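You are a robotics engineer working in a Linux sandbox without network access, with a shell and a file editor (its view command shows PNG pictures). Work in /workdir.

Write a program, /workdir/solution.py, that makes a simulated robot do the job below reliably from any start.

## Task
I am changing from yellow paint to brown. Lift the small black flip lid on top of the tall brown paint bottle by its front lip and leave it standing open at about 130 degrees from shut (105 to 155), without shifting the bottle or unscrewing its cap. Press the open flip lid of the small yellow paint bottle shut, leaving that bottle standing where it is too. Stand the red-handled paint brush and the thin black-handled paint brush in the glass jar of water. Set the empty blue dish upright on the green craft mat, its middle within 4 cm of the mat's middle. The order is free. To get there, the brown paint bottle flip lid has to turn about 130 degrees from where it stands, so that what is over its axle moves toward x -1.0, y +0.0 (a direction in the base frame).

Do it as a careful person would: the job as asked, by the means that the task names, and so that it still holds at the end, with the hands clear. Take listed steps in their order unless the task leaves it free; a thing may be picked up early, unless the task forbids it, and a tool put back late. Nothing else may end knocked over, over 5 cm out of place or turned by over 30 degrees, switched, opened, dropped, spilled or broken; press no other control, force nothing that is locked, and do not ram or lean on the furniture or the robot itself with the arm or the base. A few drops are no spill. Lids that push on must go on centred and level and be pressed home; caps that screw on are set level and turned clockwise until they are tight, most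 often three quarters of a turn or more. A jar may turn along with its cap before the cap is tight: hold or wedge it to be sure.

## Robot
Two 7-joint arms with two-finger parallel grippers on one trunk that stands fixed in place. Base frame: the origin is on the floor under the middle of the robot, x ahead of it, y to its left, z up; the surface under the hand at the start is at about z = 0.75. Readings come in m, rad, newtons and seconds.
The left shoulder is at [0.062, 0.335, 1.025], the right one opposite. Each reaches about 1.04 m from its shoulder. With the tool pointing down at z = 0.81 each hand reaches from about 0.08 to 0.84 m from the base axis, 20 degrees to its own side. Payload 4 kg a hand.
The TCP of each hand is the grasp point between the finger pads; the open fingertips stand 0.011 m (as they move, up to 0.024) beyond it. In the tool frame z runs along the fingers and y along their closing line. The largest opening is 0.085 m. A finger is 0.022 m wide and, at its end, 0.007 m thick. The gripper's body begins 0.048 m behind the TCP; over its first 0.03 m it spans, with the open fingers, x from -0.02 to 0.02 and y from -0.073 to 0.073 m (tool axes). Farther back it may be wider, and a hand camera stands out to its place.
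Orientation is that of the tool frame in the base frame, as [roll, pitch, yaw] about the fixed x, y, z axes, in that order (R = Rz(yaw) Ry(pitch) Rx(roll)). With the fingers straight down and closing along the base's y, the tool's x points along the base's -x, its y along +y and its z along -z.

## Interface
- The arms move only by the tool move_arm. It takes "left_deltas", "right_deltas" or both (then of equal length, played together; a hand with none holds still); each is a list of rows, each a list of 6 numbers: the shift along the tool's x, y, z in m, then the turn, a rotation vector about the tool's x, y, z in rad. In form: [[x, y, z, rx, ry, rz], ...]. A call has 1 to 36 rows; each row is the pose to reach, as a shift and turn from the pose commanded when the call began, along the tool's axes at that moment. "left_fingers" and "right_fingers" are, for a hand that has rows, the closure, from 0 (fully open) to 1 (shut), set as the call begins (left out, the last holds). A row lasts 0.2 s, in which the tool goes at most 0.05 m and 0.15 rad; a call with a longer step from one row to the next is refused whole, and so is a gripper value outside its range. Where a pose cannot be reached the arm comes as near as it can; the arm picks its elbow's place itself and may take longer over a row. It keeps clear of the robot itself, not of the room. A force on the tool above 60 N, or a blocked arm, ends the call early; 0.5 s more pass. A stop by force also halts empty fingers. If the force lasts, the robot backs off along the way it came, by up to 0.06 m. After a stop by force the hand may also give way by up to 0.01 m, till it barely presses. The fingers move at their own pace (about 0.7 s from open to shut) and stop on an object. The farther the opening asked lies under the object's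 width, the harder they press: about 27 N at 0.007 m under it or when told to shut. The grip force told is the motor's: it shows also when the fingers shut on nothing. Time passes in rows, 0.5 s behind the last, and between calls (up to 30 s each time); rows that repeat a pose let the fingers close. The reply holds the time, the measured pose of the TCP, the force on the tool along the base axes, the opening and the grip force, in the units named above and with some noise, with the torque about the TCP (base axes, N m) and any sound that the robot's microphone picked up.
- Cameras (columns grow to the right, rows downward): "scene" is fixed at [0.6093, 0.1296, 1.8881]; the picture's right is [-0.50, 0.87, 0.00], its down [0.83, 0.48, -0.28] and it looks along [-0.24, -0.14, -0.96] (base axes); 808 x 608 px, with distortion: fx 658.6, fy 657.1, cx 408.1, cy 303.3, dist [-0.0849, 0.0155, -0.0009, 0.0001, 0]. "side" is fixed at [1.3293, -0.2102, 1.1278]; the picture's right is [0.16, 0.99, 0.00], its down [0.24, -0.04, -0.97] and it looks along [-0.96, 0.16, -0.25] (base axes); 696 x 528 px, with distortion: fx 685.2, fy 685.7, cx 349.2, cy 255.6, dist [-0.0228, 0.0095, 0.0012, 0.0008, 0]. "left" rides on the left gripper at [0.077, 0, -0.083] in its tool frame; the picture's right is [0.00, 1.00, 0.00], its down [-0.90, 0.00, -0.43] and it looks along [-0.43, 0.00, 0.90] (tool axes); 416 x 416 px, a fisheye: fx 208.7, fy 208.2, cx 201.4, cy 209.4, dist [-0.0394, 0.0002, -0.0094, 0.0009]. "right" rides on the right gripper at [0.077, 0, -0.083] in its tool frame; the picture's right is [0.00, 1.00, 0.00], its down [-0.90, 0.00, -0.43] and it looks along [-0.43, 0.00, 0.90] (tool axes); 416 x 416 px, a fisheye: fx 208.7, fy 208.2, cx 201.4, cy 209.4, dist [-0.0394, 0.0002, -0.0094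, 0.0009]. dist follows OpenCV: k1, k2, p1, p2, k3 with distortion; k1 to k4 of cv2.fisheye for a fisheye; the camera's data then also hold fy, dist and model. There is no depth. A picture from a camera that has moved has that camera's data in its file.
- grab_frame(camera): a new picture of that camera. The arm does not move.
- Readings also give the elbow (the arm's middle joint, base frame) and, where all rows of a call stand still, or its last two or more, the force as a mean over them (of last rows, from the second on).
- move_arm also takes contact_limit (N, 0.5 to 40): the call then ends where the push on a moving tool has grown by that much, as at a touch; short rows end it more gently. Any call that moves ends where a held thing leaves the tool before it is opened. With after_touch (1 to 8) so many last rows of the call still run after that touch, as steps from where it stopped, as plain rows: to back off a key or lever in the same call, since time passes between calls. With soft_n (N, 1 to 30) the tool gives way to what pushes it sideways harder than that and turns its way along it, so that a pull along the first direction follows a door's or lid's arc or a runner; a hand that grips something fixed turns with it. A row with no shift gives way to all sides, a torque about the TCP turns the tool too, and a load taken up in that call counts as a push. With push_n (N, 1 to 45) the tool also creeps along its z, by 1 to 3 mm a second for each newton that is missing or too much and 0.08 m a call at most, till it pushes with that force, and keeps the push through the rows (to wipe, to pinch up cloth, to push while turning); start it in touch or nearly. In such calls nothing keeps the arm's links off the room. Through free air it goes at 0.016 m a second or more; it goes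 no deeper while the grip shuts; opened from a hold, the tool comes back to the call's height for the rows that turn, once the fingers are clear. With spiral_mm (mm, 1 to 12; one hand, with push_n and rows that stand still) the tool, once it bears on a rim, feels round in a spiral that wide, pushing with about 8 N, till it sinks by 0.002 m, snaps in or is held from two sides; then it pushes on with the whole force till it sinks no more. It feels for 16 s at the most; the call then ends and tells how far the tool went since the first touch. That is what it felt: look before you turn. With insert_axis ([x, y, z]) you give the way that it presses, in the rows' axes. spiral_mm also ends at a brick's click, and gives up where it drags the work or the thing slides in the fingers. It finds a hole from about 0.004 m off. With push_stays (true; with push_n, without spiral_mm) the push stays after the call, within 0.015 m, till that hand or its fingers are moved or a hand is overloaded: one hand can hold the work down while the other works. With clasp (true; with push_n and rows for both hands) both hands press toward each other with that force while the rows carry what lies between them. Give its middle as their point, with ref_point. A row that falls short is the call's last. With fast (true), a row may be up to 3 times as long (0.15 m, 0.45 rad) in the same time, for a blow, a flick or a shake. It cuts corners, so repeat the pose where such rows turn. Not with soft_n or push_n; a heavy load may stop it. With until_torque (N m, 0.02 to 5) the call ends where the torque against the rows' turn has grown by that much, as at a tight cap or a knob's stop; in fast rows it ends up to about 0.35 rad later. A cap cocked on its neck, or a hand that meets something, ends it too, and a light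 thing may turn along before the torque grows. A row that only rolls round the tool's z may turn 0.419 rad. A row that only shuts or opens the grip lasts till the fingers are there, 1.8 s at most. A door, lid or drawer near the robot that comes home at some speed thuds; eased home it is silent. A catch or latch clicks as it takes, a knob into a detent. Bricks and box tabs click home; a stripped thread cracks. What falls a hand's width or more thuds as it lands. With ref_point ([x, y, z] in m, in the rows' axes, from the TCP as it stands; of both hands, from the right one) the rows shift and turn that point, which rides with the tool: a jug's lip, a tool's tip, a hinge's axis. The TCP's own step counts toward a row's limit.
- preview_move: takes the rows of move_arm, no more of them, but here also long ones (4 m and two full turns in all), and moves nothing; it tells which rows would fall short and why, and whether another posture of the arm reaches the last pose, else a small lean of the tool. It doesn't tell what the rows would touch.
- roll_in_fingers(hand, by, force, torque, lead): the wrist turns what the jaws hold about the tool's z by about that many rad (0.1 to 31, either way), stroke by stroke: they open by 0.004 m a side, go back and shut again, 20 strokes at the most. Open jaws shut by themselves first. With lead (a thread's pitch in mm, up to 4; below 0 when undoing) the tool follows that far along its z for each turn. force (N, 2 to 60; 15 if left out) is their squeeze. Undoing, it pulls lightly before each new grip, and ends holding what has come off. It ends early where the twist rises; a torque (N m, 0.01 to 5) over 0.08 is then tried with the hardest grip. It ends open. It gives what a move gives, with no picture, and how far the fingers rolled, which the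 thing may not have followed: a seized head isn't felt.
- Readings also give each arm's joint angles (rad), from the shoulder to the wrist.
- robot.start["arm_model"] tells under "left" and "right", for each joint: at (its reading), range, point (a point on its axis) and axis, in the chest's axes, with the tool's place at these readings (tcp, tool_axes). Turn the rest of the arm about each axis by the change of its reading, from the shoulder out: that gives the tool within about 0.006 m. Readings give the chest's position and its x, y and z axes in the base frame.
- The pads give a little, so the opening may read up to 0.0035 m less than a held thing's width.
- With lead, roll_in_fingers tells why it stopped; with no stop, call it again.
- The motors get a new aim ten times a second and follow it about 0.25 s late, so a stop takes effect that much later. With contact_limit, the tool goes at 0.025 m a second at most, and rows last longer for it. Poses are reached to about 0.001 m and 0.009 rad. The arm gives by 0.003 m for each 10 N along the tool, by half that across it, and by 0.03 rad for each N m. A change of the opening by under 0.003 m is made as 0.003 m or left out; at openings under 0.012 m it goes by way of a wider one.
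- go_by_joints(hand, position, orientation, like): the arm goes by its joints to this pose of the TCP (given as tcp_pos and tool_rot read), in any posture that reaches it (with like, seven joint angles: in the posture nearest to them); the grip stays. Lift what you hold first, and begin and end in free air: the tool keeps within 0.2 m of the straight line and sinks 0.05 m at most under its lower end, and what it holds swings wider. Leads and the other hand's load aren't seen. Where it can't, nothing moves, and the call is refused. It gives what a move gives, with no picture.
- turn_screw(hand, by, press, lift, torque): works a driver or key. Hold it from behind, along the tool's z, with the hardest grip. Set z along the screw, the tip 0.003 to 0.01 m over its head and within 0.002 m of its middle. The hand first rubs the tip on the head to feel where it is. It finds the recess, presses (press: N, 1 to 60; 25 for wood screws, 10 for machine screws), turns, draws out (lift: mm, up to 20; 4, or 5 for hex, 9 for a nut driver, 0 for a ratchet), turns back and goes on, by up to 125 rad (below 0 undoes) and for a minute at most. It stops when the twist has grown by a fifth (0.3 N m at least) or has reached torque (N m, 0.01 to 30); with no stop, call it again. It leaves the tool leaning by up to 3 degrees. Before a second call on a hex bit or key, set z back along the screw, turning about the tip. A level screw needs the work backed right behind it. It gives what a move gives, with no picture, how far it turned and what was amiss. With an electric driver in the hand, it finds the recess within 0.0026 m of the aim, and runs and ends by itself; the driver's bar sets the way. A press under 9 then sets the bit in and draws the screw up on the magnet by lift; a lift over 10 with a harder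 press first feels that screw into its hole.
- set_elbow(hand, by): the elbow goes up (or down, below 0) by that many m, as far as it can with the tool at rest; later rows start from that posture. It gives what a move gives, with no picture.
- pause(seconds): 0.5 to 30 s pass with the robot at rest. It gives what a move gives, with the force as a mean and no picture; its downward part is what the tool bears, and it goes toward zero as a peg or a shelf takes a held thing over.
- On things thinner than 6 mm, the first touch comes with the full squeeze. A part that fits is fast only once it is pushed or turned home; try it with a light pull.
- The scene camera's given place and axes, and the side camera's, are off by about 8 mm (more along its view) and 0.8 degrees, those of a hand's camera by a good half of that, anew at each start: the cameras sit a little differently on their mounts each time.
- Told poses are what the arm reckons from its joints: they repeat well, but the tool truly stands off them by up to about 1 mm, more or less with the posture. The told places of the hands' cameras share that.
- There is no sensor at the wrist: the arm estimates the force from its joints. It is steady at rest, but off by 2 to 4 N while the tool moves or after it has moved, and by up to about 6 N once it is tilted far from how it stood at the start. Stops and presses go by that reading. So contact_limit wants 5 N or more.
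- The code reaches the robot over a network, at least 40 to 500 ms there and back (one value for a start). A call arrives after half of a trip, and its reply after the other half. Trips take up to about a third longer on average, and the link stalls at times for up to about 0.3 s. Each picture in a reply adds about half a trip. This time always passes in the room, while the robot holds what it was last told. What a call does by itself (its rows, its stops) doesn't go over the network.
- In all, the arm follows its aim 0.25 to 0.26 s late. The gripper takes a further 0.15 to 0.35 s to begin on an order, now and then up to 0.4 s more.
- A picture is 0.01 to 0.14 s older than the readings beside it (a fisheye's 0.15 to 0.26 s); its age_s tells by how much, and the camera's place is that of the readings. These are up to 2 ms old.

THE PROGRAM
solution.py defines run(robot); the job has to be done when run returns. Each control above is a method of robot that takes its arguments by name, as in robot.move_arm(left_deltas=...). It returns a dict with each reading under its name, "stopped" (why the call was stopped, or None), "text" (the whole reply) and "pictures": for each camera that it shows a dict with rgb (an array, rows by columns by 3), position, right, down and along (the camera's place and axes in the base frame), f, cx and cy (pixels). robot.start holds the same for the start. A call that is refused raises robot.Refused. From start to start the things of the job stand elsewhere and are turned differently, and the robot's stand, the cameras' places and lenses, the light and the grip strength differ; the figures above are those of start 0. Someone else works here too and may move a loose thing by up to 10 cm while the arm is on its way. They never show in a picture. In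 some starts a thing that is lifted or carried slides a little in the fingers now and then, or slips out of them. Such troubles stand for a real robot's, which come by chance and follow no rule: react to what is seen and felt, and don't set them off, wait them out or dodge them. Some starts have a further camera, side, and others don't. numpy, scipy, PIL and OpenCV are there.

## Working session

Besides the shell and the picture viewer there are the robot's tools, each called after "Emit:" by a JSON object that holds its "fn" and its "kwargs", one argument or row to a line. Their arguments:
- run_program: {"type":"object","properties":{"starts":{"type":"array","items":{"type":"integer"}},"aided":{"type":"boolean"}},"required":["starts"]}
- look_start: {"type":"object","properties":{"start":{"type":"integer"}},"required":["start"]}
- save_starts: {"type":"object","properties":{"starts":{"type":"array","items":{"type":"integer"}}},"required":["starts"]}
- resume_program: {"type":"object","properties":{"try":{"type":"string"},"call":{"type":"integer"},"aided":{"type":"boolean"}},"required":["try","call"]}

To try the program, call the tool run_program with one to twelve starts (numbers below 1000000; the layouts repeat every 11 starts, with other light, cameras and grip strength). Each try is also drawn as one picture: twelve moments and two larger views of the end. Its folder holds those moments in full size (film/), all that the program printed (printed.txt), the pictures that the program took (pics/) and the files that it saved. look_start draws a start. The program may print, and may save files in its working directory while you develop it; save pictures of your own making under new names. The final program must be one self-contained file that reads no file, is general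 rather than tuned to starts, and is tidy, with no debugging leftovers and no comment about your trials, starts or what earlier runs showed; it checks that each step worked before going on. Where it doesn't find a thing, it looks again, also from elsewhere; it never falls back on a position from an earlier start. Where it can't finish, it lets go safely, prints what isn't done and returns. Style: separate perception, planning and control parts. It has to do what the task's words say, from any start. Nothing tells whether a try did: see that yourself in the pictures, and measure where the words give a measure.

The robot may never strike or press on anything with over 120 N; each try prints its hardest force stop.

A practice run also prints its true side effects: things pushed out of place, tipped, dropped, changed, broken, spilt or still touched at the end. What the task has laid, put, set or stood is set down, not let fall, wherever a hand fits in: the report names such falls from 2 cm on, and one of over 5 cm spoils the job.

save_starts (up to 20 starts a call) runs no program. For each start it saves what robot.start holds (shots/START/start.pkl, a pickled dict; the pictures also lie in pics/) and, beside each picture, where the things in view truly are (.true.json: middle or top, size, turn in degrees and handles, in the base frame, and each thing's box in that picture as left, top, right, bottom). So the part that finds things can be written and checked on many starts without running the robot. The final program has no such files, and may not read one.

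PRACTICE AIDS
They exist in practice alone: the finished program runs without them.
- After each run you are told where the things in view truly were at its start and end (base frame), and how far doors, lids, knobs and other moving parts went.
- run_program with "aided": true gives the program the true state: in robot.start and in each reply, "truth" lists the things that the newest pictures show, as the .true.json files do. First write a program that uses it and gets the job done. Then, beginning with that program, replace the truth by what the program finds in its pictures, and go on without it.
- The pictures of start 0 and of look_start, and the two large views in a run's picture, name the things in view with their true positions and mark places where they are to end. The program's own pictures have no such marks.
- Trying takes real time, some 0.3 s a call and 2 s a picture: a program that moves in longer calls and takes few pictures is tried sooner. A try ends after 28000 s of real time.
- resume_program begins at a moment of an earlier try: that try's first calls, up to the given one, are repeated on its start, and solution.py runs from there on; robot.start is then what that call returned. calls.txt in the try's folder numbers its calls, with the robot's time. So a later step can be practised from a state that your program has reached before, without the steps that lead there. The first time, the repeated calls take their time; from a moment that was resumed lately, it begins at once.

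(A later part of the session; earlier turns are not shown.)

```bash
cd /workdir; ls; wc -l src/*; cat tools/build.sh; cat src/a_geometry.py src/b_view.py
```

```text
pics
runs
shots
solution.py
src
start0
tools
view
  124 src/a_geometry.py
  269 src/b_view.py
  297 src/b_wfind.py
  189 src/b_xbrush.py
   89 src/c_kin.py
  295 src/c_plan.py
  195 src/d_control.py
  331 src/e_job.py
 1789 total
#!/bin/bash
cd /workdir
python3 - "$@" <<'P'
import glob,sys
parts=[open(f).read().strip('\n') for f in sorted(glob.glob('src/[a-e]_*.py'))]
s='\n\n\n'.join(parts)+'\n'
if len(sys.argv)>1: s+=open('tools/debug.py').read()+''.join(open(f).read() for f in sys.argv[2:])
open('solution.py','w').write(s); compile(s,'solution.py','exec'); print(s.count('\n'),'lines')
P
"""Changing from yellow paint to brown at a craft table.

Opens the brown bottle's flip lid, shuts the yellow bottle's, sets the blue dish on the green mat
and stands the red and the black brush in the water jar.

Parts: geometry, perception (pictures to things), planning (things to poses), control (poses to
robot calls) and the job, which looks, acts and checks for each step. Lengths are in m.
"""
import itertools
import warnings
from contextlib import contextmanager
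from dataclasses import dataclass, replace
from functools import partial

import cv2
import numpy as np
from scipy import ndimage
from scipy.optimize import least_squares, minimize
from scipy.spatial import cKDTree
from scipy.spatial.transform import Rotation

# ======================================================================================
# Geometry
# ======================================================================================

UP = np.array([0.0, 0.0, 1.0])
SIDE = {"left": 1, "right": -1}
OTHER = {"left": "right", "right": "left"}
FULL_OPENING = 0.085
rad = np.radians


def norm(v):
    return np.linalg.norm(v, axis=-1)


def unit(v):
    v = np.asarray(v, float)
    return v / np.maximum(norm(v), 1e-12)[..., None]


def heading(angle):
    """The level unit vector at this angle from the base's x."""
    return np.stack([np.cos(angle), np.sin(angle), np.zeros_like(angle, float)], -1)


def bearing(v):
    return float(np.arctan2(v[1], v[0]))


def at_height(p, z):
    return np.array([p[0], p[1], z], float)


def apart(a, b):
    """Distance in plan."""
    return norm(np.asarray(a)[..., :2] - np.asarray(b)[..., :2])


def turn(vector):
    return cv2.Rodrigues(np.asarray(vector, float))[0]


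def turn_vector(R):
    return Rotation.from_matrix(R).as_rotvec()


def pose(position, R):
    T = np.eye(4)
    T[:3, :3], T[:3, 3] = R, position
    return T


def frame(z, x):
    """The rotation with this z axis and its x axis as near to x as can be."""
    z = unit(z)
    x = unit(np.asarray(x, float) - z * np.dot(x, z))
    return np.column_stack([x, np.cross(z, x), z])


def tool(azimuth, tilt=0.0, roll=0.0):
    """Fingers down, leaning toward the azimuth by tilt; unrolled, the camera is on the other side."""
    ahead = heading(azimuth)
    z = ahead * np.sin(tilt) - UP * np.cos(tilt)
    return frame(z, -ahead * np.cos(tilt) - UP * np.sin(tilt)) @ turn([0, 0, roll])


def carry(T, points):
    return np.asarray(points) @ T[:3, :3].T + T[:3, 3]


def shifted(T, by):
    return pose(T[:3, 3] + by, T[:3, :3])


def backed(T, by):
    return shifted(T, -by * T[:3, 2])


def putting(local, point, R):
    """The pose with rotation R that puts a point of the tool frame on a point of the base frame."""
    return pose(point - R @ np.asarray(local, float), R)


def through(poses, step, swing):
    """Evenly spaced poses along the way through these poses, the first left out."""
    out = []
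    for A, B in zip(poses, poses[1:]):
        shift, spin = B[:3, 3] - A[:3, 3], turn_vector(A[:3, :3].T @ B[:3, :3])
        count = max(1, int(np.ceil(max(norm(shift) / step, norm(spin) / swing))))
        out += [pose(A[:3, 3] + shift * k, A[:3, :3] @ turn(spin * k)) for k in np.arange(1, count + 1) / count]
    return out


def circle(centre, radius, count=24):
    return np.asarray(centre) + radius * heading(np.arange(count) * 2 * np.pi / count)


def fingertip(opening):
    """How far the fingertips stand beyond the TCP."""
    return 0.011 + 0.057 * (np.sqrt(1 - ((opening / 2 - 0.006) / 0.057) ** 2) - 0.768)



# ======================================================================================
# Perception
# ======================================================================================

CAMERA = pose([0.077, 0.0, -0.083], frame([-0.4304, 0.0, 0.9026], [0.0, 1.0, 0.0]))
WORKSPACE = (0.55, 0.0), (0.42, 0.68)
TABLE_COLOUR = np.array([140.0, 112.0, 92.0])
LUMA = np.array([0.3, 0.55, 0.15], np.float32)


class Lens:
    """How a hand's camera truly sits on its mount."""

    def __init__(self):
        self.mount = np.eye(4)


class View:
    """A picture from a hand's fisheye camera."""

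    def __init__(self, picture, lens, tcp):
        self.raw = np.ascontiguousarray(picture["rgb"], np.uint8)
        self.tool = pose(tcp, frame(picture["along"], picture["right"]) @ CAMERA[:3, :3].T)
        self.focal = np.array([picture["f"], picture.get("fy", picture["f"])])
        self.middle = np.array([picture["cx"], picture["cy"]]) + 0.5
        self.bend = np.array(picture["dist"][:4], float)
        self.lens = lens
        self.nudge = np.eye(4)
        self.gain = np.ones(3, np.float32)

    @property
    def pose(self):
        return self.tool @ CAMERA @ self.lens.mount @ self.nudge

    @property
    def eye(self):
        return self.pose[:3, 3]

    def local(self, points):
        return (np.asarray(points) - self.eye) @ self.pose[:3, :3]

    def project(self, points):
        local = self.local(points)
        off = np.hypot(local[..., 0], local[..., 1])
        angle = np.arctan2(off, local[..., 2])
        square, k = angle * angle, self.bend
        bent = angle * (1 + square * (k[0] + square * (k[1] + square * (k[2] + square * k[3]))))
        return local[..., :2] * (bent / np.maximum(off, 1e-9))[..., None] * self.focal + self.middle

    def shows(self, pixels):
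        """Whether pixels lie in the image circle and above the gripper."""
        across, down = np.moveaxis(pixels - self.middle, -1, 0) / self.focal[0]
        inside = (pixels.min(-1) > 2) & (pixels[..., 0] < self.raw.shape[1] - 3)
        return inside & (np.hypot(across, down) < 0.98) & (down < 0.11)

    def colours(self, pixels):
        count = pixels.size // 2
        block = np.resize(pixels.astype(np.float32), (count // 256 + 1, 256, 2))
        colours = cv2.remap(self.raw, block, None, cv2.INTER_LINEAR).reshape(-1, 3)[:count]
        return colours.reshape(*pixels.shape[:-1], 3) * self.gain

    def sample(self, points):
        """Colours where the points appear, and whether each of them does."""
        pixels = self.project(points)
        return self.colours(pixels), self.shows(pixels)


class Plan:
    """A level grid; rows run along y and columns along x."""

    def __init__(self, centre, reach, cell):
        self.cell = cell
        half = np.ceil(np.broadcast_to(reach, 2) / cell)
        self.corner = np.asarray(centre)[:2] - half * cell
        self.shape = tuple((2 * half[::-1] + 1).astype(int))

    def point(self, row, column, z):
        row, column, z = np.broadcast_arrays(row, column, z)
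        return np.stack([self.corner[0] + column * self.cell, self.corner[1] + row * self.cell, z], -1)

    def points(self, z):
        return self.point(*np.indices(self.shape), z)

    def read(self, image, points, outside=0):
        column, row = np.moveaxis((np.asarray(points)[..., :2] - self.corner) / self.cell, -1, 0)
        return ndimage.map_coordinates(image.astype(np.float32), [row, column], order=1, cval=outside)


def blur(image, sigma):
    return cv2.GaussianBlur(np.asarray(image, np.float32), (0, 0), sigma)


def ramp(value, zero, one):
    return np.clip((value - zero) / (one - zero), 0, 1)


def shrink(mask, cells):
    return cv2.distanceTransform(mask.astype(np.uint8), cv2.DIST_L2, 3) > cells


def fused(views, points, within=0.33):
    """The median colour that the nearer views give each point, and how many of them show it."""
    stack = np.full((len(views), *points.shape), np.inf, np.float32)
    for view, layer in zip(views, stack):
        near = apart(points, view.eye) < within
        if near.any():
            colours, seen = view.sample(points[near])
            layer[near] = np.where(seen[:, None], colours, np.inf)
    stack.sort(0)
    count = np.isfinite(stack[..., :1]).sum(0, keepdims=True)
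    middle = sum(np.take_along_axis(stack, np.maximum(i, 0), 0)[0] for i in ((count - 1) // 2, count // 2)) / 2
    return np.where(count[0] > 0, middle, TABLE_COLOUR).astype(np.float32), count[0, ..., 0]


def matched_rays(views, table):
    """Spots that two views share, as columns: view, other view, the ray in the one's axes, in the other's."""
    plan = Plan(*WORKSPACE, 0.0015)
    floor, patterns, masks = plan.points(table), [], []
    for view in views:
        colours, seen = view.sample(floor)
        grey = np.log(colours @ LUMA + 10)
        patterns.append((128 + 127 * np.tanh(4 * (blur(grey, 0.8) - blur(grey, 5)))).astype(np.uint8))
        masks.append(shrink(seen & (apart(floor, view.eye) < 0.33), 9))
    matches = []
    for a, b in itertools.combinations(range(len(views)), 2):
        shared = (masks[a] & masks[b]).astype(np.uint8)
        here = cv2.goodFeaturesToTrack(patterns[a], 150, 0.02, 8, mask=shared, blockSize=7)
        if here is None:
            continue
        there = cv2.calcOpticalFlowPyrLK(patterns[a], patterns[b], here, None, winSize=(15, 15), maxLevel=2)[0]
        for p, q in zip(here[:, 0].tolist(), there[:, 0].tolist()):
            if not (0 < q[0] < plan.shape[1] - 1 and 0 < q[1] < plan.shape[0] - 1):
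                continue
            ends = ((a, p), (b, q))
            patches = [cv2.getRectSubPix(patterns[i], (15, 15), spot) for i, spot in ends]
            if cv2.matchTemplate(*patches, cv2.TM_CCOEFF_NORMED)[0, 0] > 0.85:
                matches.append((a, b, *[unit(views[i].local(plan.point(spot[1], spot[0], table))) for i, spot in ends]))
    return [np.array(column) for column in zip(*matches)]


def fingertip_rays(views):
    """The rays, in the camera's axes, to the inner edges of the open fingertips, which stay dark in all views."""
    x, y = np.meshgrid(np.arange(-0.004, 0.003, 0.0005), np.arange(0.026, 0.058, 0.0001), indexing="ij")
    first, rays = views[0], []
    light = np.sort([view.raw @ LUMA for view in views], 0)[len(views) // 2:].mean(0)
    for side in (1, -1):
        points = carry(first.tool, np.stack([x, side * y, np.full_like(x, fingertip(FULL_OPENING))], -1))
        profile = cv2.remap(light, first.project(points).astype(np.float32), None, cv2.INTER_CUBIC).mean(0)
        edge = np.argmin(ndimage.gaussian_filter1d(profile, 8, order=1))
        rays.append(first.local(carry(first.tool, [0, side * y[0, edge], fingertip(FULL_OPENING)])))
    return np.array(rays)


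def calibrate(views, table):
    """Sets the lenses so that the views agree with each other; returns the table's height."""
    lenses = list(dict.fromkeys(view.lens for view in views))
    spread = np.r_[np.tile([0.006] * 3 + [0.01] * 3, len(lenses)), np.tile([0.0005] * 3 + [0.001] * 3, len(views))]

    def crossings(values, a, b, rays_a, rays_b):
        changes = [pose(v[:3], turn(v[3:])) for v in (values * spread).reshape(-1, 6)]
        for lens, change in zip(lenses, changes):
            lens.mount = change
        for view, change in zip(views, changes[len(lenses):]):
            view.nudge = change
        poses = np.array([view.pose for view in views])
        one, other = (np.einsum("nij,nj->ni", poses[i, :3, :3], rays) for i, rays in ((a, rays_a), (b, rays_b)))
        base, normal = poses[b, :3, 3] - poses[a, :3, 3], np.cross(one, other)
        sine = norm(normal) + 1e-6
        depth = (np.cross(base, other) * normal).sum(1) / sine ** 2
        return (base * normal).sum(1) / sine, poses[a, 2, 3] + one[:, 2] * depth, sine

    def finger_miss(view, rays):
        camera = CAMERA @ view.lens.mount
        rays = rays @ camera[:3, :3].T
        ends = camera[:3, 3] + rays * (fingertip(FULL_OPENING) - camera[2, 3]) / rays[:, 2:]
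        return ends[:, 1].mean()

    def misfit(values, matches, fingers, scale):
        miss = crossings(values, *matches)[0] / scale
        off_centre = np.array([finger_miss(*finger) for finger in fingers]) / 0.001
        return np.r_[0.5 * np.sign(miss) * np.sqrt(np.log1p(miss ** 2)), 6 * np.arctan(off_centre), values]

    values = np.zeros(len(spread))
    for scale in (0.001, 0.0003):
        matches = matched_rays(views, table)
        if not matches:
            return table
        fingers = [(own[0], fingertip_rays(own)) for own in ([v for v in views if v.lens is lens] for lens in lenses)]
        values = least_squares(misfit, values, args=(matches, fingers, scale), max_nfev=12).x
        miss, heights, sine = crossings(values, *matches)
        heights = heights[(sine > 0.25) & (np.abs(miss) < 2 * scale) & (np.abs(heights - table) < 0.03)]
        if len(heights) > 50:
            table = float(np.percentile(heights, 6))
    return table


def foreign(colours, tint=0.09, shade=0.5):
    """How far colours are from the table's, in light or shade; below 1 passes for table."""
    ratio = np.log((colours + 8) / (TABLE_COLOUR + 8)).astype(np.float32)
    light = ratio.mean(-1)
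    return np.maximum(norm(ratio - light[..., None]) / tint, np.maximum(light / 0.25, -light / shade))


def commonest(values):
    """The densest spot among rows of log colours."""
    peak = np.median(values, 0)
    for width in (0.3, 0.2, 0.12, 0.12):
        peak = np.average(values, 0, np.exp(-(norm(values - peak) / width) ** 2) + 1e-12)
    return peak


class Mosaic:
    """The table from above, fused from the survey's views, with the table at its usual colour."""

    def __init__(self, views, table):
        self.table = table
        self.plan = Plan(WORKSPACE[0], np.add(WORKSPACE[1], 0.1), 0.002)
        self.floor = self.plan.points(table + 0.002)
        middle = Plan(WORKSPACE[0], (0.25, 0.35), 0.005).points(table)
        for lens in dict.fromkeys(view.lens for view in views):
            own = [view for view in views if view.lens is lens]
            colours, count = fused(own, middle, 0.4)
            gain = TABLE_COLOUR / np.exp(commonest(np.log(colours[count > 1] + 1)))
            for view in own:
                view.gain = (view.gain * gain).astype(np.float32)
        for _ in range(2):
            self.colours, self.count = fused(views, self.floor, 0.4)
            for view in views:
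                self.match(view)

    def match(self, view):
        """Sets a view's gain so that it agrees with the mosaic."""
        floor = self.floor[::2, ::2]
        colours, seen = view.sample(floor)
        seen &= (self.count[::2, ::2] > 2) & (apart(floor, view.eye) < 2 * (view.eye[2] - self.table))
        if seen.sum() > 200:
            ratio = np.log((self.colours[::2, ::2][seen] + 1) / (colours[seen] + 1))
            view.gain = (view.gain * np.exp(commonest(ratio))).astype(np.float32)


def standing_heights(views, mosaic):
    """The height of whatever stands on the table, on the tall side, by carving with the views' outlines."""
    flat, size = np.log(mosaic.colours + 20), mosaic.plan.shape
    unlike, layers = np.zeros((len(views), *size), np.float32), np.zeros((len(views), *size, 2), np.float32)
    near = np.zeros(unlike.shape, bool)
    for i, view in enumerate(views):
        colours, shown = view.sample(mosaic.floor)
        distance = apart(mosaic.floor, view.eye)
        unlike[i] = np.minimum(norm(blur(np.log(colours + 20) - flat, 0.8)) / 0.3, 1)
        near[i], seen = shown & (distance < 0.4), shown & (distance < 0.55)
        layers[i] = np.dstack([ramp(foreign(colours), 0.6, 1.0) * seen, seen])
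    raised = ramp(blur(unlike.sum(0, where=near) / np.maximum(near.sum(0), 1), 2), 0.42, 0.54) * (foreign(mosaic.colours) > 1)
    for layer, difference in zip(layers, unlike):
        layer[..., 0] *= np.maximum(ramp(difference, 0.5, 0.9), raised)
    plan, levels, shares = Plan(*WORKSPACE, 0.004), np.arange(0.006, 0.18, 0.006), []
    for level in levels:
        points, total = plan.points(mosaic.table + level), 0
        for view, layer in zip(views, layers):
            height = view.eye[2] - mosaic.table
            behind = view.eye[:2] + (points[..., :2] - view.eye[:2]) * (height - 0.002) / (height - level)
            cells = ((behind - mosaic.plan.corner) / mosaic.plan.cell).astype(np.float32)
            total = total + cv2.remap(layer, cells, None, cv2.INTER_LINEAR)
        shares.append(total[..., 0] / np.maximum(total[..., 1], 3))
    support = np.cumsum(np.array(shares) - 0.75, 0)
    heights = np.where(support.max(0) > 0.3, levels[support.argmax(0)], 0)
    return plan, ndimage.median_filter(heights, 3)
```

```bash
cd /workdir; cat src/b_wfind.py
```

```text
def log_ratio(colours, a, b):
    return np.log((colours[..., a] + 8) / (colours[..., b] + 8))


def blackness(colours):
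    warmth = log_ratio(colours, 0, 2)
    return ramp(colours @ LUMA + 90 * np.clip(warmth, 0, 1), 125, 75) * ramp(np.abs(warmth), 0.75, 0.35)


def yellowness(colours):
    return ramp(log_ratio(colours, 0, 2), 0.55, 0.8) * ramp(colours @ LUMA, 80, 120)


def pinkness(colours):
    return ramp(log_ratio(colours, 0, 1) - log_ratio(colours, 1, 2), 0.04, 0.12) * ramp(colours @ LUMA, 90, 125)


def blueness(colours):
    return ramp(log_ratio(colours, 2, 0), -0.15, 0.25) * ramp(log_ratio(colours, 2, 1), -0.08, 0.05)


def deep_blueness(colours):
    return blueness(colours) * ramp(log_ratio(colours, 2, 1), 0.11, 0.18)


def greenness(colours):
    return ramp(log_ratio(colours, 1, 0), 0.25, 0.45) * ramp(log_ratio(colours, 1, 2), -0.02, 0.05) * ramp(
        log_ratio(colours, 1, 2), 0.35, 0.25)


def lightness(colours):
    return np.log(colours @ LUMA + 10)


def darkness(colours):
    return -lightness(colours)


def redness(colours):
    return log_ratio(colours, 0, 1)


def lack_of_red(colours):
    return -np.log(colours[..., 0] + 10) - redness(colours)


def agreed(views, points, likeness):
    """The mean likeness that the nearer views give each point."""
    total = count = 0
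    for view in views:
        colours, seen = view.sample(points)
        seen &= apart(points, view.eye) < 1.3 * (view.eye[2] - points[..., 2])
        total, count = total + likeness(colours) * seen, count + seen
    return total / np.maximum(count, min(3, len(views)))


def ring_mean(image, plan, inner, outer):
    """For each cell, the image's mean between two distances from it."""
    reach = int(outer / plan.cell) + 2
    distance = np.hypot(*np.mgrid[-reach:reach + 1, -reach:reach + 1])
    kernel = np.clip(np.minimum(distance - inner / plan.cell, outer / plan.cell - distance) + 0.5, 0, 1)
    return cv2.filter2D(image.astype(np.float32), -1, kernel / kernel.sum(), borderType=cv2.BORDER_CONSTANT)


def peak(score, plan, z):
    row, column = np.unravel_index(score.argmax(), score.shape)
    return plan.point(row, column, z), float(score[row, column])


def climb(score, steps):
    """The changes, about as large as these steps, that make the score highest."""
    simplex = np.vstack([np.zeros(len(steps)), np.eye(len(steps))])
    options = dict(initial_simplex=simplex, xatol=0.03, fatol=np.inf, maxfev=100 * len(steps))
    return minimize(lambda x: -score(x * steps), simplex[0], method="Nelder-Mead", options=options).x * steps


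class Outlines:
    """Scores the outline of convex solids against a colour in several views."""

    SIZE = 256

    def __init__(self, views, centre, reach, likeness):
        self.crops = []
        for view in views:
            middle = view.project(centre)
            if view.shows(middle):
                scale = 2 * reach / norm(centre - view.eye) * view.focal[0] / self.SIZE
                corner = middle - scale * self.SIZE / 2
                pixels = corner + scale * np.indices((self.SIZE,) * 2)[::-1].transpose(1, 2, 0)
                vote = ((2 * likeness(view.colours(pixels)) - 1) * view.shows(pixels)).astype(np.float32)
                self.crops.append((view, corner, scale, vote))

    def measure(self, solids):
        """For each view, the votes inside the outline and its area."""
        out = []
        for view, corner, scale, vote in self.crops:
            mask = np.zeros(vote.shape, np.uint8)
            for solid in solids:
                hull = cv2.convexHull(np.round((view.project(solid) - corner) / scale * 16).astype(np.int32))
                cv2.fillConvexPoly(mask, hull, 1, cv2.LINE_8, 4)
            area = cv2.countNonZero(mask)
            out.append((cv2.mean(vote, mask)[0] * area, max(area, 1)))
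        return np.reshape(out, (-1, 2))

    def score(self, solids):
        return self.measure(solids)[:, 0].sum()

    def shares(self, solids):
        votes, areas = self.measure(solids).T
        return (votes / areas + 1) / 2


@dataclass(frozen=True)
class Dish:
    """The dish; its opening leans from the vertical by tilt, toward the bearing lean."""
    foot: np.ndarray
    tilt: float = 0.0
    lean: float = 0.0
    radius, FOOT_RADIUS, HEIGHT = 0.036, 0.028, 0.029

    def shifted(self, by):
        return replace(self, foot=self.foot + by)

    def ring(self, height, radius, count=24):
        return carry(pose(self.foot, turn([0, 0, self.lean]) @ turn([0, self.tilt, 0])), circle(UP * height, radius, count))

    def solids(self):
        return [np.vstack([self.ring(0, self.FOOT_RADIUS), self.ring(self.HEIGHT, self.radius)])]

    def placed(self, point):
        """The dish moved so that its middle is over the point and its lowest part level with it."""
        corners = self.solids()[0]
        return self.shifted(point - at_height(corners.mean(0), corners[:, 2].min()))

    def shows_in(self, view):
        """Whether there is blue all round inside its rim."""
        return blueness(view.sample(self.ring(0.025, self.radius - 0.007))[0]).mean() > 0.75


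def find_dish(views, table, centre, reach):
    """The dish upright or, if that fits plainly better, tipped or overturned."""
    plan = Plan(centre, reach, 0.002)
    points = plan.points(table + 0.8 * Dish.HEIGHT)
    inside = ring_mean(agreed(views, points, deep_blueness), plan, -1, 0.03)
    spot, score = peak(inside - ring_mean(agreed(views, points, blueness), plan, 0.042, 0.05), plan, table)
    if score < 0.4:
        return None
    outlines = Outlines([view for view in views if apart(view.eye, spot) < 0.3], spot + UP * 0.02, 0.06, blueness)

    def fitted(tilt, lean, freedom):
        def changed(d):
            d = np.r_[d, 0, 0, 0]
            tipped = Dish(spot, np.arccos(np.cos(tilt + d[2])), lean + d[3] + np.pi * (np.sin(tilt + d[2]) < 0))
            return tipped.placed(spot + [d[0], d[1], abs(d[4])])

        return changed(climb(lambda d: outlines.score(changed(d).solids()), np.array([0.003, 0.003, 0.2, 0.3, 0.002])[:freedom]))

    def fit(dish):
        return outlines.score(dish.solids())

    upright = fitted(0, 0, 2)
    if not outlines.crops or outlines.shares(upright.solids()).mean() > 0.99:
        return upright
    tipped = [fitted(tilt, lean, 5) for tilt in rad([50, 125]) for lean in rad(np.arange(0, 360, 90))]
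    other = max([fitted(np.pi, 0, 2)] + tipped, key=fit)
    return other if other.tilt > rad(15) and fit(other) > 1.04 * fit(upright) else upright


@dataclass(frozen=True)
class Jar:
    foot: np.ndarray
    radius, RIM, HEIGHT, FLOOR = 0.035, 0.030, 0.095, 0.007

    @property
    def mouth(self):
        return self.foot + UP * self.HEIGHT

    def solids(self):
        return [np.vstack([circle(self.foot, self.radius), circle(self.mouth, self.radius)])]


def find_jar(views, table, centre, reach):
    """The glass shows by its rim: a thin dark ring that the views agree on at the jar's height."""
    plan, total, count = Plan(centre, reach, 0.0015), 0, 0
    points = plan.points(table + Jar.HEIGHT - 0.001)
    cells = np.indices(plan.shape, np.float32)[::-1].transpose(1, 2, 0)
    for view in views:
        colours, seen = view.sample(points)
        shade, arcs = blur(darkness(colours), 0.6), 0
        for way in circle(np.zeros(3), 1 / plan.cell, 28)[:, :2].astype(np.float32):
            inner, rim, outer = (cv2.remap(shade, cells + way * (Jar.RIM + off), None, cv2.INTER_LINEAR)
                                 for off in (-0.004, 0, 0.004))
            arcs = arcs + np.tanh((rim - np.maximum(inner, outer)) / 0.1) / 28
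        weight = shrink(seen, Jar.RIM / plan.cell) * ramp(apart(points, view.eye) / (view.eye[2] - points[..., 2]), 1.2, 0.5)
        total, count = total + np.maximum(arcs, 0) * weight, count + weight
    score = total / np.maximum(count, 0.6 * min(len(views), 3))
    spot, best = peak(score, plan, table)
    return Jar(spot) if best > 0.3 else None


@dataclass(frozen=True)
class Mat:
    foot: np.ndarray
    SIZE, HEIGHT = (0.216, 0.166), 0.002

    def solids(self):
        return []


def find_mat(views, table, centre, reach):
    """Fits the mat's rectangle to the green, so that a covered part doesn't move its middle."""
    plan = Plan(centre, reach, 0.003)
    green = greenness(fused(views, plan.points(table + 0.002), 0.4)[0]).astype(np.float32)
    offsets, best = Plan((0, 0), 0.15, plan.cell).points(0.0), (None, 0.0)
    for angle in rad(np.arange(0, 180, 3)):
        inside = (np.abs(offsets @ turn([0, 0, angle]))[..., :2] < np.divide(Mat.SIZE, 2)).all(-1)
        score = cv2.filter2D(green, -1, inside / inside.sum(), borderType=cv2.BORDER_CONSTANT)
        best = max(best, peak(score, plan, table), key=lambda found: found[1])
    return Mat(best[0]) if best[1] > 0.4 else None


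@dataclass(frozen=True)
class Bottle:
    """A paint bottle; front is the bearing of its shut lid's lip, and swing how far the lid stands open."""
    radius: float
    shoulder: float
    cap_radius: float
    cap_top: float
    hinge: float
    colour: object
    foot: np.ndarray = None
    front: float = 0.0
    swing: float = 0.0
    LID, LIP, WIDEST = 0.005, 0.0022, rad(165)

    @property
    def pivot(self):
        return self.foot + UP * self.cap_top - heading(self.front) * self.hinge

    def on_lid(self, points, swing):
        """Points given from the pivot of the shut lid (ahead, left, up), once it has swung open so far."""
        return carry(pose(self.pivot, turn([0, 0, self.front]) @ turn([0, -swing, 0])), points)

    def top(self):
        cap = [circle(self.foot + UP * (self.cap_top - drop), self.cap_radius) for drop in (0, 0.014)]
        lid = [circle([self.hinge, 0, rise], self.cap_radius) for rise in (0, self.LID)]
        lip = itertools.product((self.hinge, self.hinge + self.cap_radius + self.LIP), (-0.005, 0.005), (0.002, 0.004))
        strap = itertools.product((self.hinge - self.cap_radius - 0.0007, self.hinge), (-0.004, 0.004), (0, 0.003))
        return [np.vstack(cap)] + [self.on_lid(part, self.swing) for part in (np.vstack(lid), list(lip), list(strap))]

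    def solids(self):
        return [np.vstack([circle(self.foot + UP * z, self.radius) for z in (0, self.shoulder)])] + self.top()


BROWN = Bottle(radius=0.026, shoulder=0.126, cap_radius=0.0132, cap_top=0.146, hinge=0.0143, colour=pinkness)
YELLOW = Bottle(radius=0.017, shoulder=0.072, cap_radius=0.012, cap_top=0.092, hinge=0.0123, colour=yellowness)


def find_bottle(kind, views, table, centre, reach):
    """A black cap at the bottle's height, over a shoulder of its colour."""
    plan = Plan(centre, reach, 0.002)
    black = agreed(views, plan.points(table + kind.cap_top), blackness)
    cap = ring_mean(black, plan, -1, 0.8 * kind.cap_radius) - ring_mean(black, plan, 0.022, 0.03)
    body = agreed(views, plan.points(table + kind.shoulder), kind.colour)
    body = ring_mean(body, plan, kind.cap_radius, kind.radius)
    spot, score = peak(cap * ramp(body, 0, 0.3), plan, table)
    return replace(kind, foot=spot) if score > 0.3 else None


def fit_lid(bottle, views, fronts):
    """The bottle with its place, its lid's bearing (near one of fronts) and its swing fitted to close views."""
    table, outlines = bottle.foot[2], Outlines(views, bottle.foot + UP * bottle.cap_top, 0.045, blackness)
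    plain = outlines.shares(bottle.top()[:1]) > 0.6
    outlines.crops = list(itertools.compress(outlines.crops, plain))
    if len(outlines.crops) < 2:
        return None

    def changed(start, d):
        foot = at_height(start.foot + d[:3], np.clip(start.foot[2] + d[2], table - 0.0015, table + 0.0015))
        return replace(start, foot=foot, front=start.front + d[3], swing=min(abs(start.swing + d[4]), Bottle.WIDEST))

    def refined(start):
        steps = np.array([0.001, 0.001, 0.001, 0.15, 0.15])
        return changed(start, climb(lambda d: outlines.score(changed(start, d).top()), steps))

    def best(options):
        return max(options, key=lambda option: outlines.score(option.top()))

    swings = rad(np.arange(0, 180, 15))
    for _ in range(2):
        bottle = refined(best(replace(bottle, front=front, swing=swing) for front in fronts for swing in swings))
    if len(fronts) > 1:
        about = replace(bottle, front=bottle.front + np.pi, foot=bottle.foot + heading(bottle.front) * 0.0005)
        bottle = best([bottle, refined(about)])
    return bottle
```

```bash
cd /workdir; cat src/c_plan.py
```

```text
def hand_spheres(opening):
    """Spheres (x, y, z, radius) in the tool's frame that cover the hand and the wrist."""
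    tip, half = fingertip(opening), opening / 2
    finger = [(x, half + 0.003, tip - back, 0.005) for x in (-0.006, 0.006) for back in (0.005, 0.014, 0.023)]
    finger += [(0, half + 0.01, tip - 0.04, 0.013), (0, 0.025 + 0.75 * half, tip - 0.055, 0.016),
               (0, 0.044 + 0.3 * half, -0.062, 0.02), (0, 0.035, -0.08, 0.025), (0.055, 0.025, -0.16, 0.026)]
    body = [(0, 0, -0.075, 0.03), (0, 0, -0.11, 0.04), (-0.04, 0, -0.11, 0.022), (0.05, 0, -0.11, 0.025),
            (0.081, 0, -0.108, 0.025)] + [(0, 0, z, 0.05) for z in np.arange(-0.15, -0.32, -0.04)]
    return np.vstack([finger, np.multiply(finger, [1, -1, 1, 1]), body])


def laden(opening, load):
    """The hand's spheres with small ones on these points of the tool's frame."""
    return np.vstack([hand_spheres(opening), np.column_stack([load, np.full(len(load), 0.005)])])


def overhead(T, table):
    """The pose, raised till the hand is over everything on the table."""
    spheres = hand_spheres(FULL_OPENING)
    lowest = (carry(T, spheres[:, :3])[:, 2] - spheres[:, 3]).min()
    return shifted(T, UP * max(table + OVERHEAD - lowest, 0))


def parked(hand, table):
    return pose([0.25, SIDE[hand] * 0.62, table + 0.33], tool(SIDE[hand] * rad(170)))


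def survey_poses(hand, table, aside=(0, 0, 0)):
    mirror, poses = np.array([1, SIDE[hand], 1]), []
    for eye, target, azimuth in SURVEY:
        eye, target = (at_height(eye, table + 0.36) + aside) * mirror, at_height(target, table) * mirror
        poses.append(putting(CAMERA[:3, 3], eye, frame(target - eye, -heading(SIDE[hand] * rad(azimuth)))))
    return poses


def close_poses(hand, point, height):
    """Four poses from which the camera looks down on a point."""
    s = SIDE[hand]
    eyes = at_height(point, height) + [[0, s * 0.06, 0], [-0.07, -s * 0.05, 0], [0, 0, 0], [0.07, -s * 0.05, 0]]
    return [putting(CAMERA[:3, 3], eye, tool(s * rad(110))) for eye in eyes]


def swung(A, B, yaw):
    """Poses from A to B that get there by turning this far about the vertical."""
    rest = turn_vector(A[:3, :3].T @ turn(-yaw * UP) @ B[:3, :3])
    return [pose(A[:3, 3] + k * (B[:3, 3] - A[:3, 3]), turn(k * yaw * UP) @ A[:3, :3] @ turn(k * rest))
            for k in np.linspace(0, 1, 2 + int(abs(yaw) / 0.5))]


@dataclass
class Leg:
    """Poses to go through, the spheres that ride with the tool, and the room wanted round them."""
    poses: list
    spheres: np.ndarray
    room: float


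@dataclass
class Way:
    """One way for a hand to do something, as legs by name."""
    hand: str
    cost: float
    legs: dict
    pinch: object = None

    def __getitem__(self, name):
        return self.legs[name].poses

    @property
    def poses(self):
        return [T for leg in self.legs.values() for T in leg.poses]

    def surfaces(self):
        """Points on the hand all along the way."""
        outward = np.vstack([np.eye(3), -np.eye(3), unit(list(itertools.product((1, -1), repeat=3)))])
        return np.vstack([carry(T, (leg.spheres[:, None, :3] + leg.spheres[:, None, 3:] * outward).reshape(-1, 3))
                          for leg in self.legs.values() for T in leg.poses])

    def resembles(self, other):
        pairs = [(way.poses[0], way.poses[len(way.poses) // 2], way.poses[-1]) for way in (self, other)]
        return self.hand == other.hand and all(norm(turn_vector(A[:3, :3].T @ B[:3, :3])) < 0.35 for A, B in zip(*pairs))


def by_cost(cost, *choices):
    """All combinations of the choices as (cost, combination), the cheapest first."""
    return sorted(((cost(*option), option) for option in itertools.product(*choices)), key=lambda pair: pair[0])


def choose(ways, surfaces, table, kinematics, failed):
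    """Of ways in order of cost, the one whose cost, lack of room and likeness to failed ones are least, or None."""
    tree = cKDTree(surfaces)

    def lack(leg):
        centres = np.array([carry(T, leg.spheres[:, :3]) for T in leg.poses[:1] + through(leg.poses, 0.015, 0.12)])
        radii, distance = leg.spheres[:, 3], tree.query(centres, distance_upper_bound=0.09)[0]
        gap = (np.where(radii > 0.01, np.minimum(distance, centres[..., 2] - table), distance) - radii).min()
        return max(leg.room - gap, 0) + 3 * max(-gap, 0)

    best, least = None, 0.15
    for way in ways:
        if way.cost >= least:
            break
        if not all(map(kinematics[way.hand].spans, way.poses)):
            continue
        total = way.cost + sum(penalty for other, penalty in failed if way.resembles(other))
        for leg in way.legs.values():
            total += lack(leg) if total < least else 0
        posture = kinematics[way.hand].posture(way.poses, np.zeros(7)) if total < least else None
        if posture:
            total += np.interp(posture[1], [0.03, 0.12, 0.3], [0.05, 0.008, 0])
            if total < least:
                best, least = way, total
    return best


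def nearer_hand(point):
    return "left" if point[1] > 0 else "right"


def shutting_ways(bottle):
    """The side of the shut fingers sweeps the lid over from behind; then their tips press it home."""
    ahead, spheres = heading(bottle.front), hand_spheres(0)
    edges = [bottle.on_lid([0.021, 0, bottle.LID], swing) for swing in rad(np.arange(105, 9, -5))]
    lid = bottle.on_lid([[0.027, 0, 0], [0.027, 0, bottle.LID]], max(bottle.swing, rad(105)))
    behind = at_height(lid[1] - ahead * 0.009, min(edges[0][2], lid[:, 2].max() - 0.005))
    home = bottle.foot + ahead * 0.008 + UP * (bottle.cap_top - 0.004)

    def price(hand, azimuth, lean):
        return 0.02 * (hand != nearer_hand(home)) + 0.01 * (1 + SIDE[hand] * np.sin(azimuth)) + abs(lean) / 20

    for cost, (hand, azimuth, lean) in by_cost(price, SIDE, bottle.front + rad([90, -90]), rad([0, 12, -12])):
        R = tool(azimuth, lean)
        over, start, *sweep, end = (putting([0, 0, fingertip(0)], point - ahead * FINGER, R)
                                    for point in [behind + UP * 0.06, behind, *edges, home])
        yield Way(hand, cost, {"approach": Leg([over, start], spheres, 0.01), "sweep": Leg(sweep, spheres, 0.005),
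                               "press": Leg([end], spheres, 0.005)})


def lifting_ways(bottle, bite):
    """A level finger slides up the cap's front, lifts the lip and follows the lid's edge, which keeps it off the spout.

    The finger's upper edge is given ahead of the cap's middle, over its top, and backed along the finger.
    """
    ahead, cap, spheres = heading(bottle.front), bottle.cap_radius, hand_spheres(FULL_OPENING)
    arc = [(x - bottle.hinge, z, 0) for x, z, _ in (cap + bottle.hinge) * heading(rad(np.linspace(28, 112, 15)))]
    edges = {
        "approach": [(cap + 0.012, -0.003, 0.06), (cap + 0.012, -0.003, 0), (cap + 0.006, -0.003, 0)],
        "touch": [(cap - bite, -0.003, 0)], "lift": [(cap - bite, 0.012, 0)] + arc[:8], "swing": arc[8:],
        "leave": [(0, 0.039, 0), (0, 0.05, 0.1)],
    }
    for cost, (hand, side) in by_cost(lambda hand, side: 0.005 * (side != SIDE[hand]), SIDE, (1, -1)):
        R = tool(bottle.front - side * np.pi / 2, np.pi / 2, side * np.pi / 2)
        edge = R.T @ (-ahead * 0.011 - UP * FULL_OPENING / 2) + [0, 0, fingertip(FULL_OPENING) - 0.009]

        def placed(x, z, back):
            return backed(putting(edge, bottle.foot + ahead * x + UP * (bottle.cap_top + z), R), back)

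        legs = {name: Leg([placed(*point) for point in points], spheres, 0.005) for name, points in edges.items()}
        yield Way(hand, cost, legs)


def holding_ways(bottle, hand, toward):
    """A hand takes the bottle by its body, its fingers pointing about this way."""
    spheres = hand_spheres(2 * bottle.radius + BERTH)
    choices = by_cost(lambda off, tilt: abs(off) / 60 + abs(tilt - rad(78)) / 30, rad(np.arange(-90, 91, 6)), rad([78, 66, 86]))
    for cost, (off, tilt) in choices:
        grasp = putting([0, 0, 0.005], bottle.foot + UP * (bottle.shoulder - 0.015), tool(toward + off, tilt, np.pi))
        yield Way(hand, cost, {"approach": Leg([backed(grasp, 0.08), grasp], spheres, 0.01)})


def dish_ways(dish, goal):
    """The fingers take the dish across its rim and carry it level, as low as is clear."""
    spheres, hold = hand_spheres(FULL_OPENING), UP * (Dish.HEIGHT - 0.001)
    choices = by_cost(lambda hand, tilt, azimuth, roll, twist, rise: tilt / 60 + abs(twist) / 100 + rise / 10,
                      SIDE, rad([0, 15, 30, 40]), rad(np.arange(0, 360, 15)), (0, np.pi), rad([0, 45, -45]), (0.06, 0.1, 0.14, 0.2))
    for cost, (hand, tilt, azimuth, roll, twist, rise) in choices:
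        grasp, place = pose(dish.foot + hold, tool(azimuth, tilt, roll)), pose(goal + hold, tool(azimuth + twist, tilt, roll))
        lifted, over = shifted(grasp, UP * rise), shifted(place, UP * rise)
        load = (circle(-hold, Dish.radius - 0.005, 10) + UP * 0.005) @ grasp[:3, :3]
        yield Way(hand, cost, {
            "approach": Leg([backed(grasp, 0.1), grasp], spheres, 0.008), "lift": Leg([grasp, lifted], spheres, 0.005),
            "carry": Leg([lifted, over], laden(FULL_OPENING, load), 0.025),
            "lower": Leg([over, place], spheres, 0.005), "leave": Leg([place, backed(place, 0.07)], spheres, 0.005),
        })


@dataclass
class Pinch:
    """Where to take a lying brush: how far from its tip, the opening, the offset to its left, the slack left,
    and whether the bristles are on the camera's side (1) or on the other (-1)."""
    along: float
    opening: float
    offset: float
    slack: float
    side: int


def best_pinch(brush, places, rooms):
    """The place with most slack for the fingers; of equally roomy ones, that nearest the brush's middle."""
    slacks = np.minimum(rooms - FINGER, 0.012)
    best = np.argmax(np.minimum(slacks.min(0), 0.009) - 0.005 * np.abs(places - brush.length / 2))
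    faces = brush.girth(places[best]) + np.maximum(slacks[:, best], 0.002) / 2
    faces[faces.argmax()] += max(0.013 - faces.sum(), 0)
    side = 1 if places[best] > brush.length / 2 else -1
    return Pinch(places[best], faces.sum(), (faces[0] - faces[1]) / 2, slacks[:, best].min(), side)


def brush_frame(brush, fingers):
    return pose(brush.tip, frame(brush.axis, fingers))


def holding(held, brush, fingers):
    """The tool's pose that puts a brush given in the tool's frame on one in the base frame."""
    return brush_frame(brush, fingers) @ np.linalg.inv(brush_frame(held, UP))


def pinched(brush, pinch):
    """The brush in the tool's frame."""
    tip = np.array([pinch.side * pinch.along, 0, fingertip(0.006) - Brush.LYING])
    return replace(brush, tip=tip, axis=np.array([-pinch.side, 0.0, 0.0]))


def pinch_pose(brush, pinch, kinematics):
    """Fingers down beside the brush, leaning about it as little as the arm's length needs."""
    aside = unit(np.cross(UP, brush.axis))
    outward = aside * np.sign(aside @ (brush.foot - kinematics.shoulder))
    for lean in rad([0, 4, 8, 14]):
        T = shifted(holding(pinched(brush, pinch), brush, outward * np.tan(lean) - UP), aside * pinch.offset)
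        if kinematics.spans(backed(T, 0.08)):
            break
    return T


def taking_legs(grasp, pinch, lifted):
    return {"approach": Leg([backed(grasp, 0.08), grasp], hand_spheres(pinch.opening), -1),
            "lift": Leg([shifted(grasp, UP * 0.03), lifted], hand_spheres(0.006), 0.005)}


def standing_ways(brush, pinch, jar, kinematics):
    """The brush goes level to over the jar, swings bristles down and goes in, leaning as it will rest."""
    pinches = {side: replace(pinch, side=side) for side in (1, -1)}
    helds = {side: pinched(brush, pinches[side]) for side in pinches}
    loads = {side: laden(0.006, helds[side].at(np.arange(0.005, brush.length, 0.012))) for side in pinches}
    grasps = {(hand, side): pinch_pose(brush, pinches[side], kinematics[hand]) for hand in SIDE for side in pinches}

    def price(hand, side, yaw, lean, aside, rise):
        unhandy = 0.03 * (hand != nearer_hand(jar.foot)) + 0.012 * (side != pinch.side)
        return unhandy + abs(yaw) / 600 + (rad(22) - lean) / 30 + abs(aside) / 4 + rise / 15

    choices = by_cost(price, SIDE, pinches, rad(np.arange(-270, 271, 15)), rad([22, 15]),
                      (0, 0.008, -0.008, 0.013, -0.013), (0, 0.04, 0.08))
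    for cost, (hand, side, yaw, lean, aside, rise) in choices:
        grasp, spheres, ahead = grasps[hand, side], loads[side], heading(bearing(brush.axis) + yaw)
        lifted = kinematics[hand].spanned(pose(at_height(grasp[:3, 3], jar.foot[2] + 0.18 + rise), grasp[:3, :3]))
        level = putting(CAMERA[:3, 3], jar.foot + UP * (0.29 + rise), tool(bearing(side * ahead)))
        mouth, axis = jar.mouth + np.cross(UP, ahead) * aside, UP * np.cos(lean) + ahead * np.sin(lean)
        floor = at_height(mouth, jar.foot[2] + Jar.FLOOR) - ahead * np.sqrt(0.019 ** 2 - aside ** 2)
        over, entry, end = (holding(helds[side], replace(brush, tip=tip, axis=axis), ahead)
                            for tip in (mouth + UP * (0.03 + rise), mouth, floor))
        yield Way(hand, cost, taking_legs(grasp, pinch, lifted) | {
            "carry": Leg(swung(lifted, level, yaw), spheres, 0.02), "swing": Leg([level, over], spheres, 0.012),
            "lower": Leg([over, entry, end], spheres, 0.005),
            "leave": Leg([end, backed(end, 0.06)], hand_spheres(RELEASE), 0.012),
        }, pinches[side])


def laying_ways(brush, pinch, scene, kinematics):
    """The brush is laid on bare table among the job's things, where its handle can be taken."""
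    hand, held = nearer_hand(scene.things["jar"].foot), pinched(brush, pinch)
    spheres = laden(0.006, held.at(np.arange(0.005, brush.length, 0.012)))
    grasp = pinch_pose(brush, pinch, kinematics[hand])
    bounds = cv2.convexHull(np.array([thing.foot[:2] for thing in scene.things.values() if thing], np.float32))
    spots = [spot for spot in Plan(*WORKSPACE, 0.015).points(scene.table + Brush.LYING).reshape(-1, 3)
             if cv2.pointPolygonTest(bounds, spot[:2].tolist(), True) > -0.05 and scene.bare_round(spot[None]) > 0.012]
    along = np.arange(0, brush.length + 0.001, 0.01)
    wanted = np.where((along > HANDLE[0] - 0.012) | (np.abs(along - pinch.along) < 0.012), 0.026, 0.014)

    def laid(spot, yaw):
        axis = heading(bearing(brush.axis) + yaw)
        return replace(brush, tip=spot - axis * brush.length / 2, axis=axis)

    def price(spot, yaw, rise):
        lack = np.maximum(wanted - scene.bare_round(laid(spot, yaw).at(along)), 0).max()
        return 3 * lack + apart(spot, brush.foot) / 40 + abs(yaw) / 400 + rise / 20

    for cost, (spot, yaw, rise) in by_cost(price, spots, rad(np.arange(-165, 181, 15)), (0.06, 0.14, 0.2)):
        place = holding(held, laid(spot, yaw), -UP)
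        lifted, over = kinematics[hand].spanned(shifted(grasp, UP * rise)), shifted(place, UP * rise)
        again = [shifted(place, laid(spot, yaw).axis * (HANDLE[0] - pinch.along) + UP * z) for z in (0.08, 0.01)]
        yield Way(hand, cost, taking_legs(grasp, pinch, lifted) | {
            "carry": Leg(swung(lifted, over, yaw), spheres, 0.02), "lower": Leg([over, shifted(place, UP * 0.01)], spheres, 0.012),
            "leave": Leg([backed(place, 0.06)] + again, hand_spheres(RELEASE), 0.012),
        }, pinch)
```

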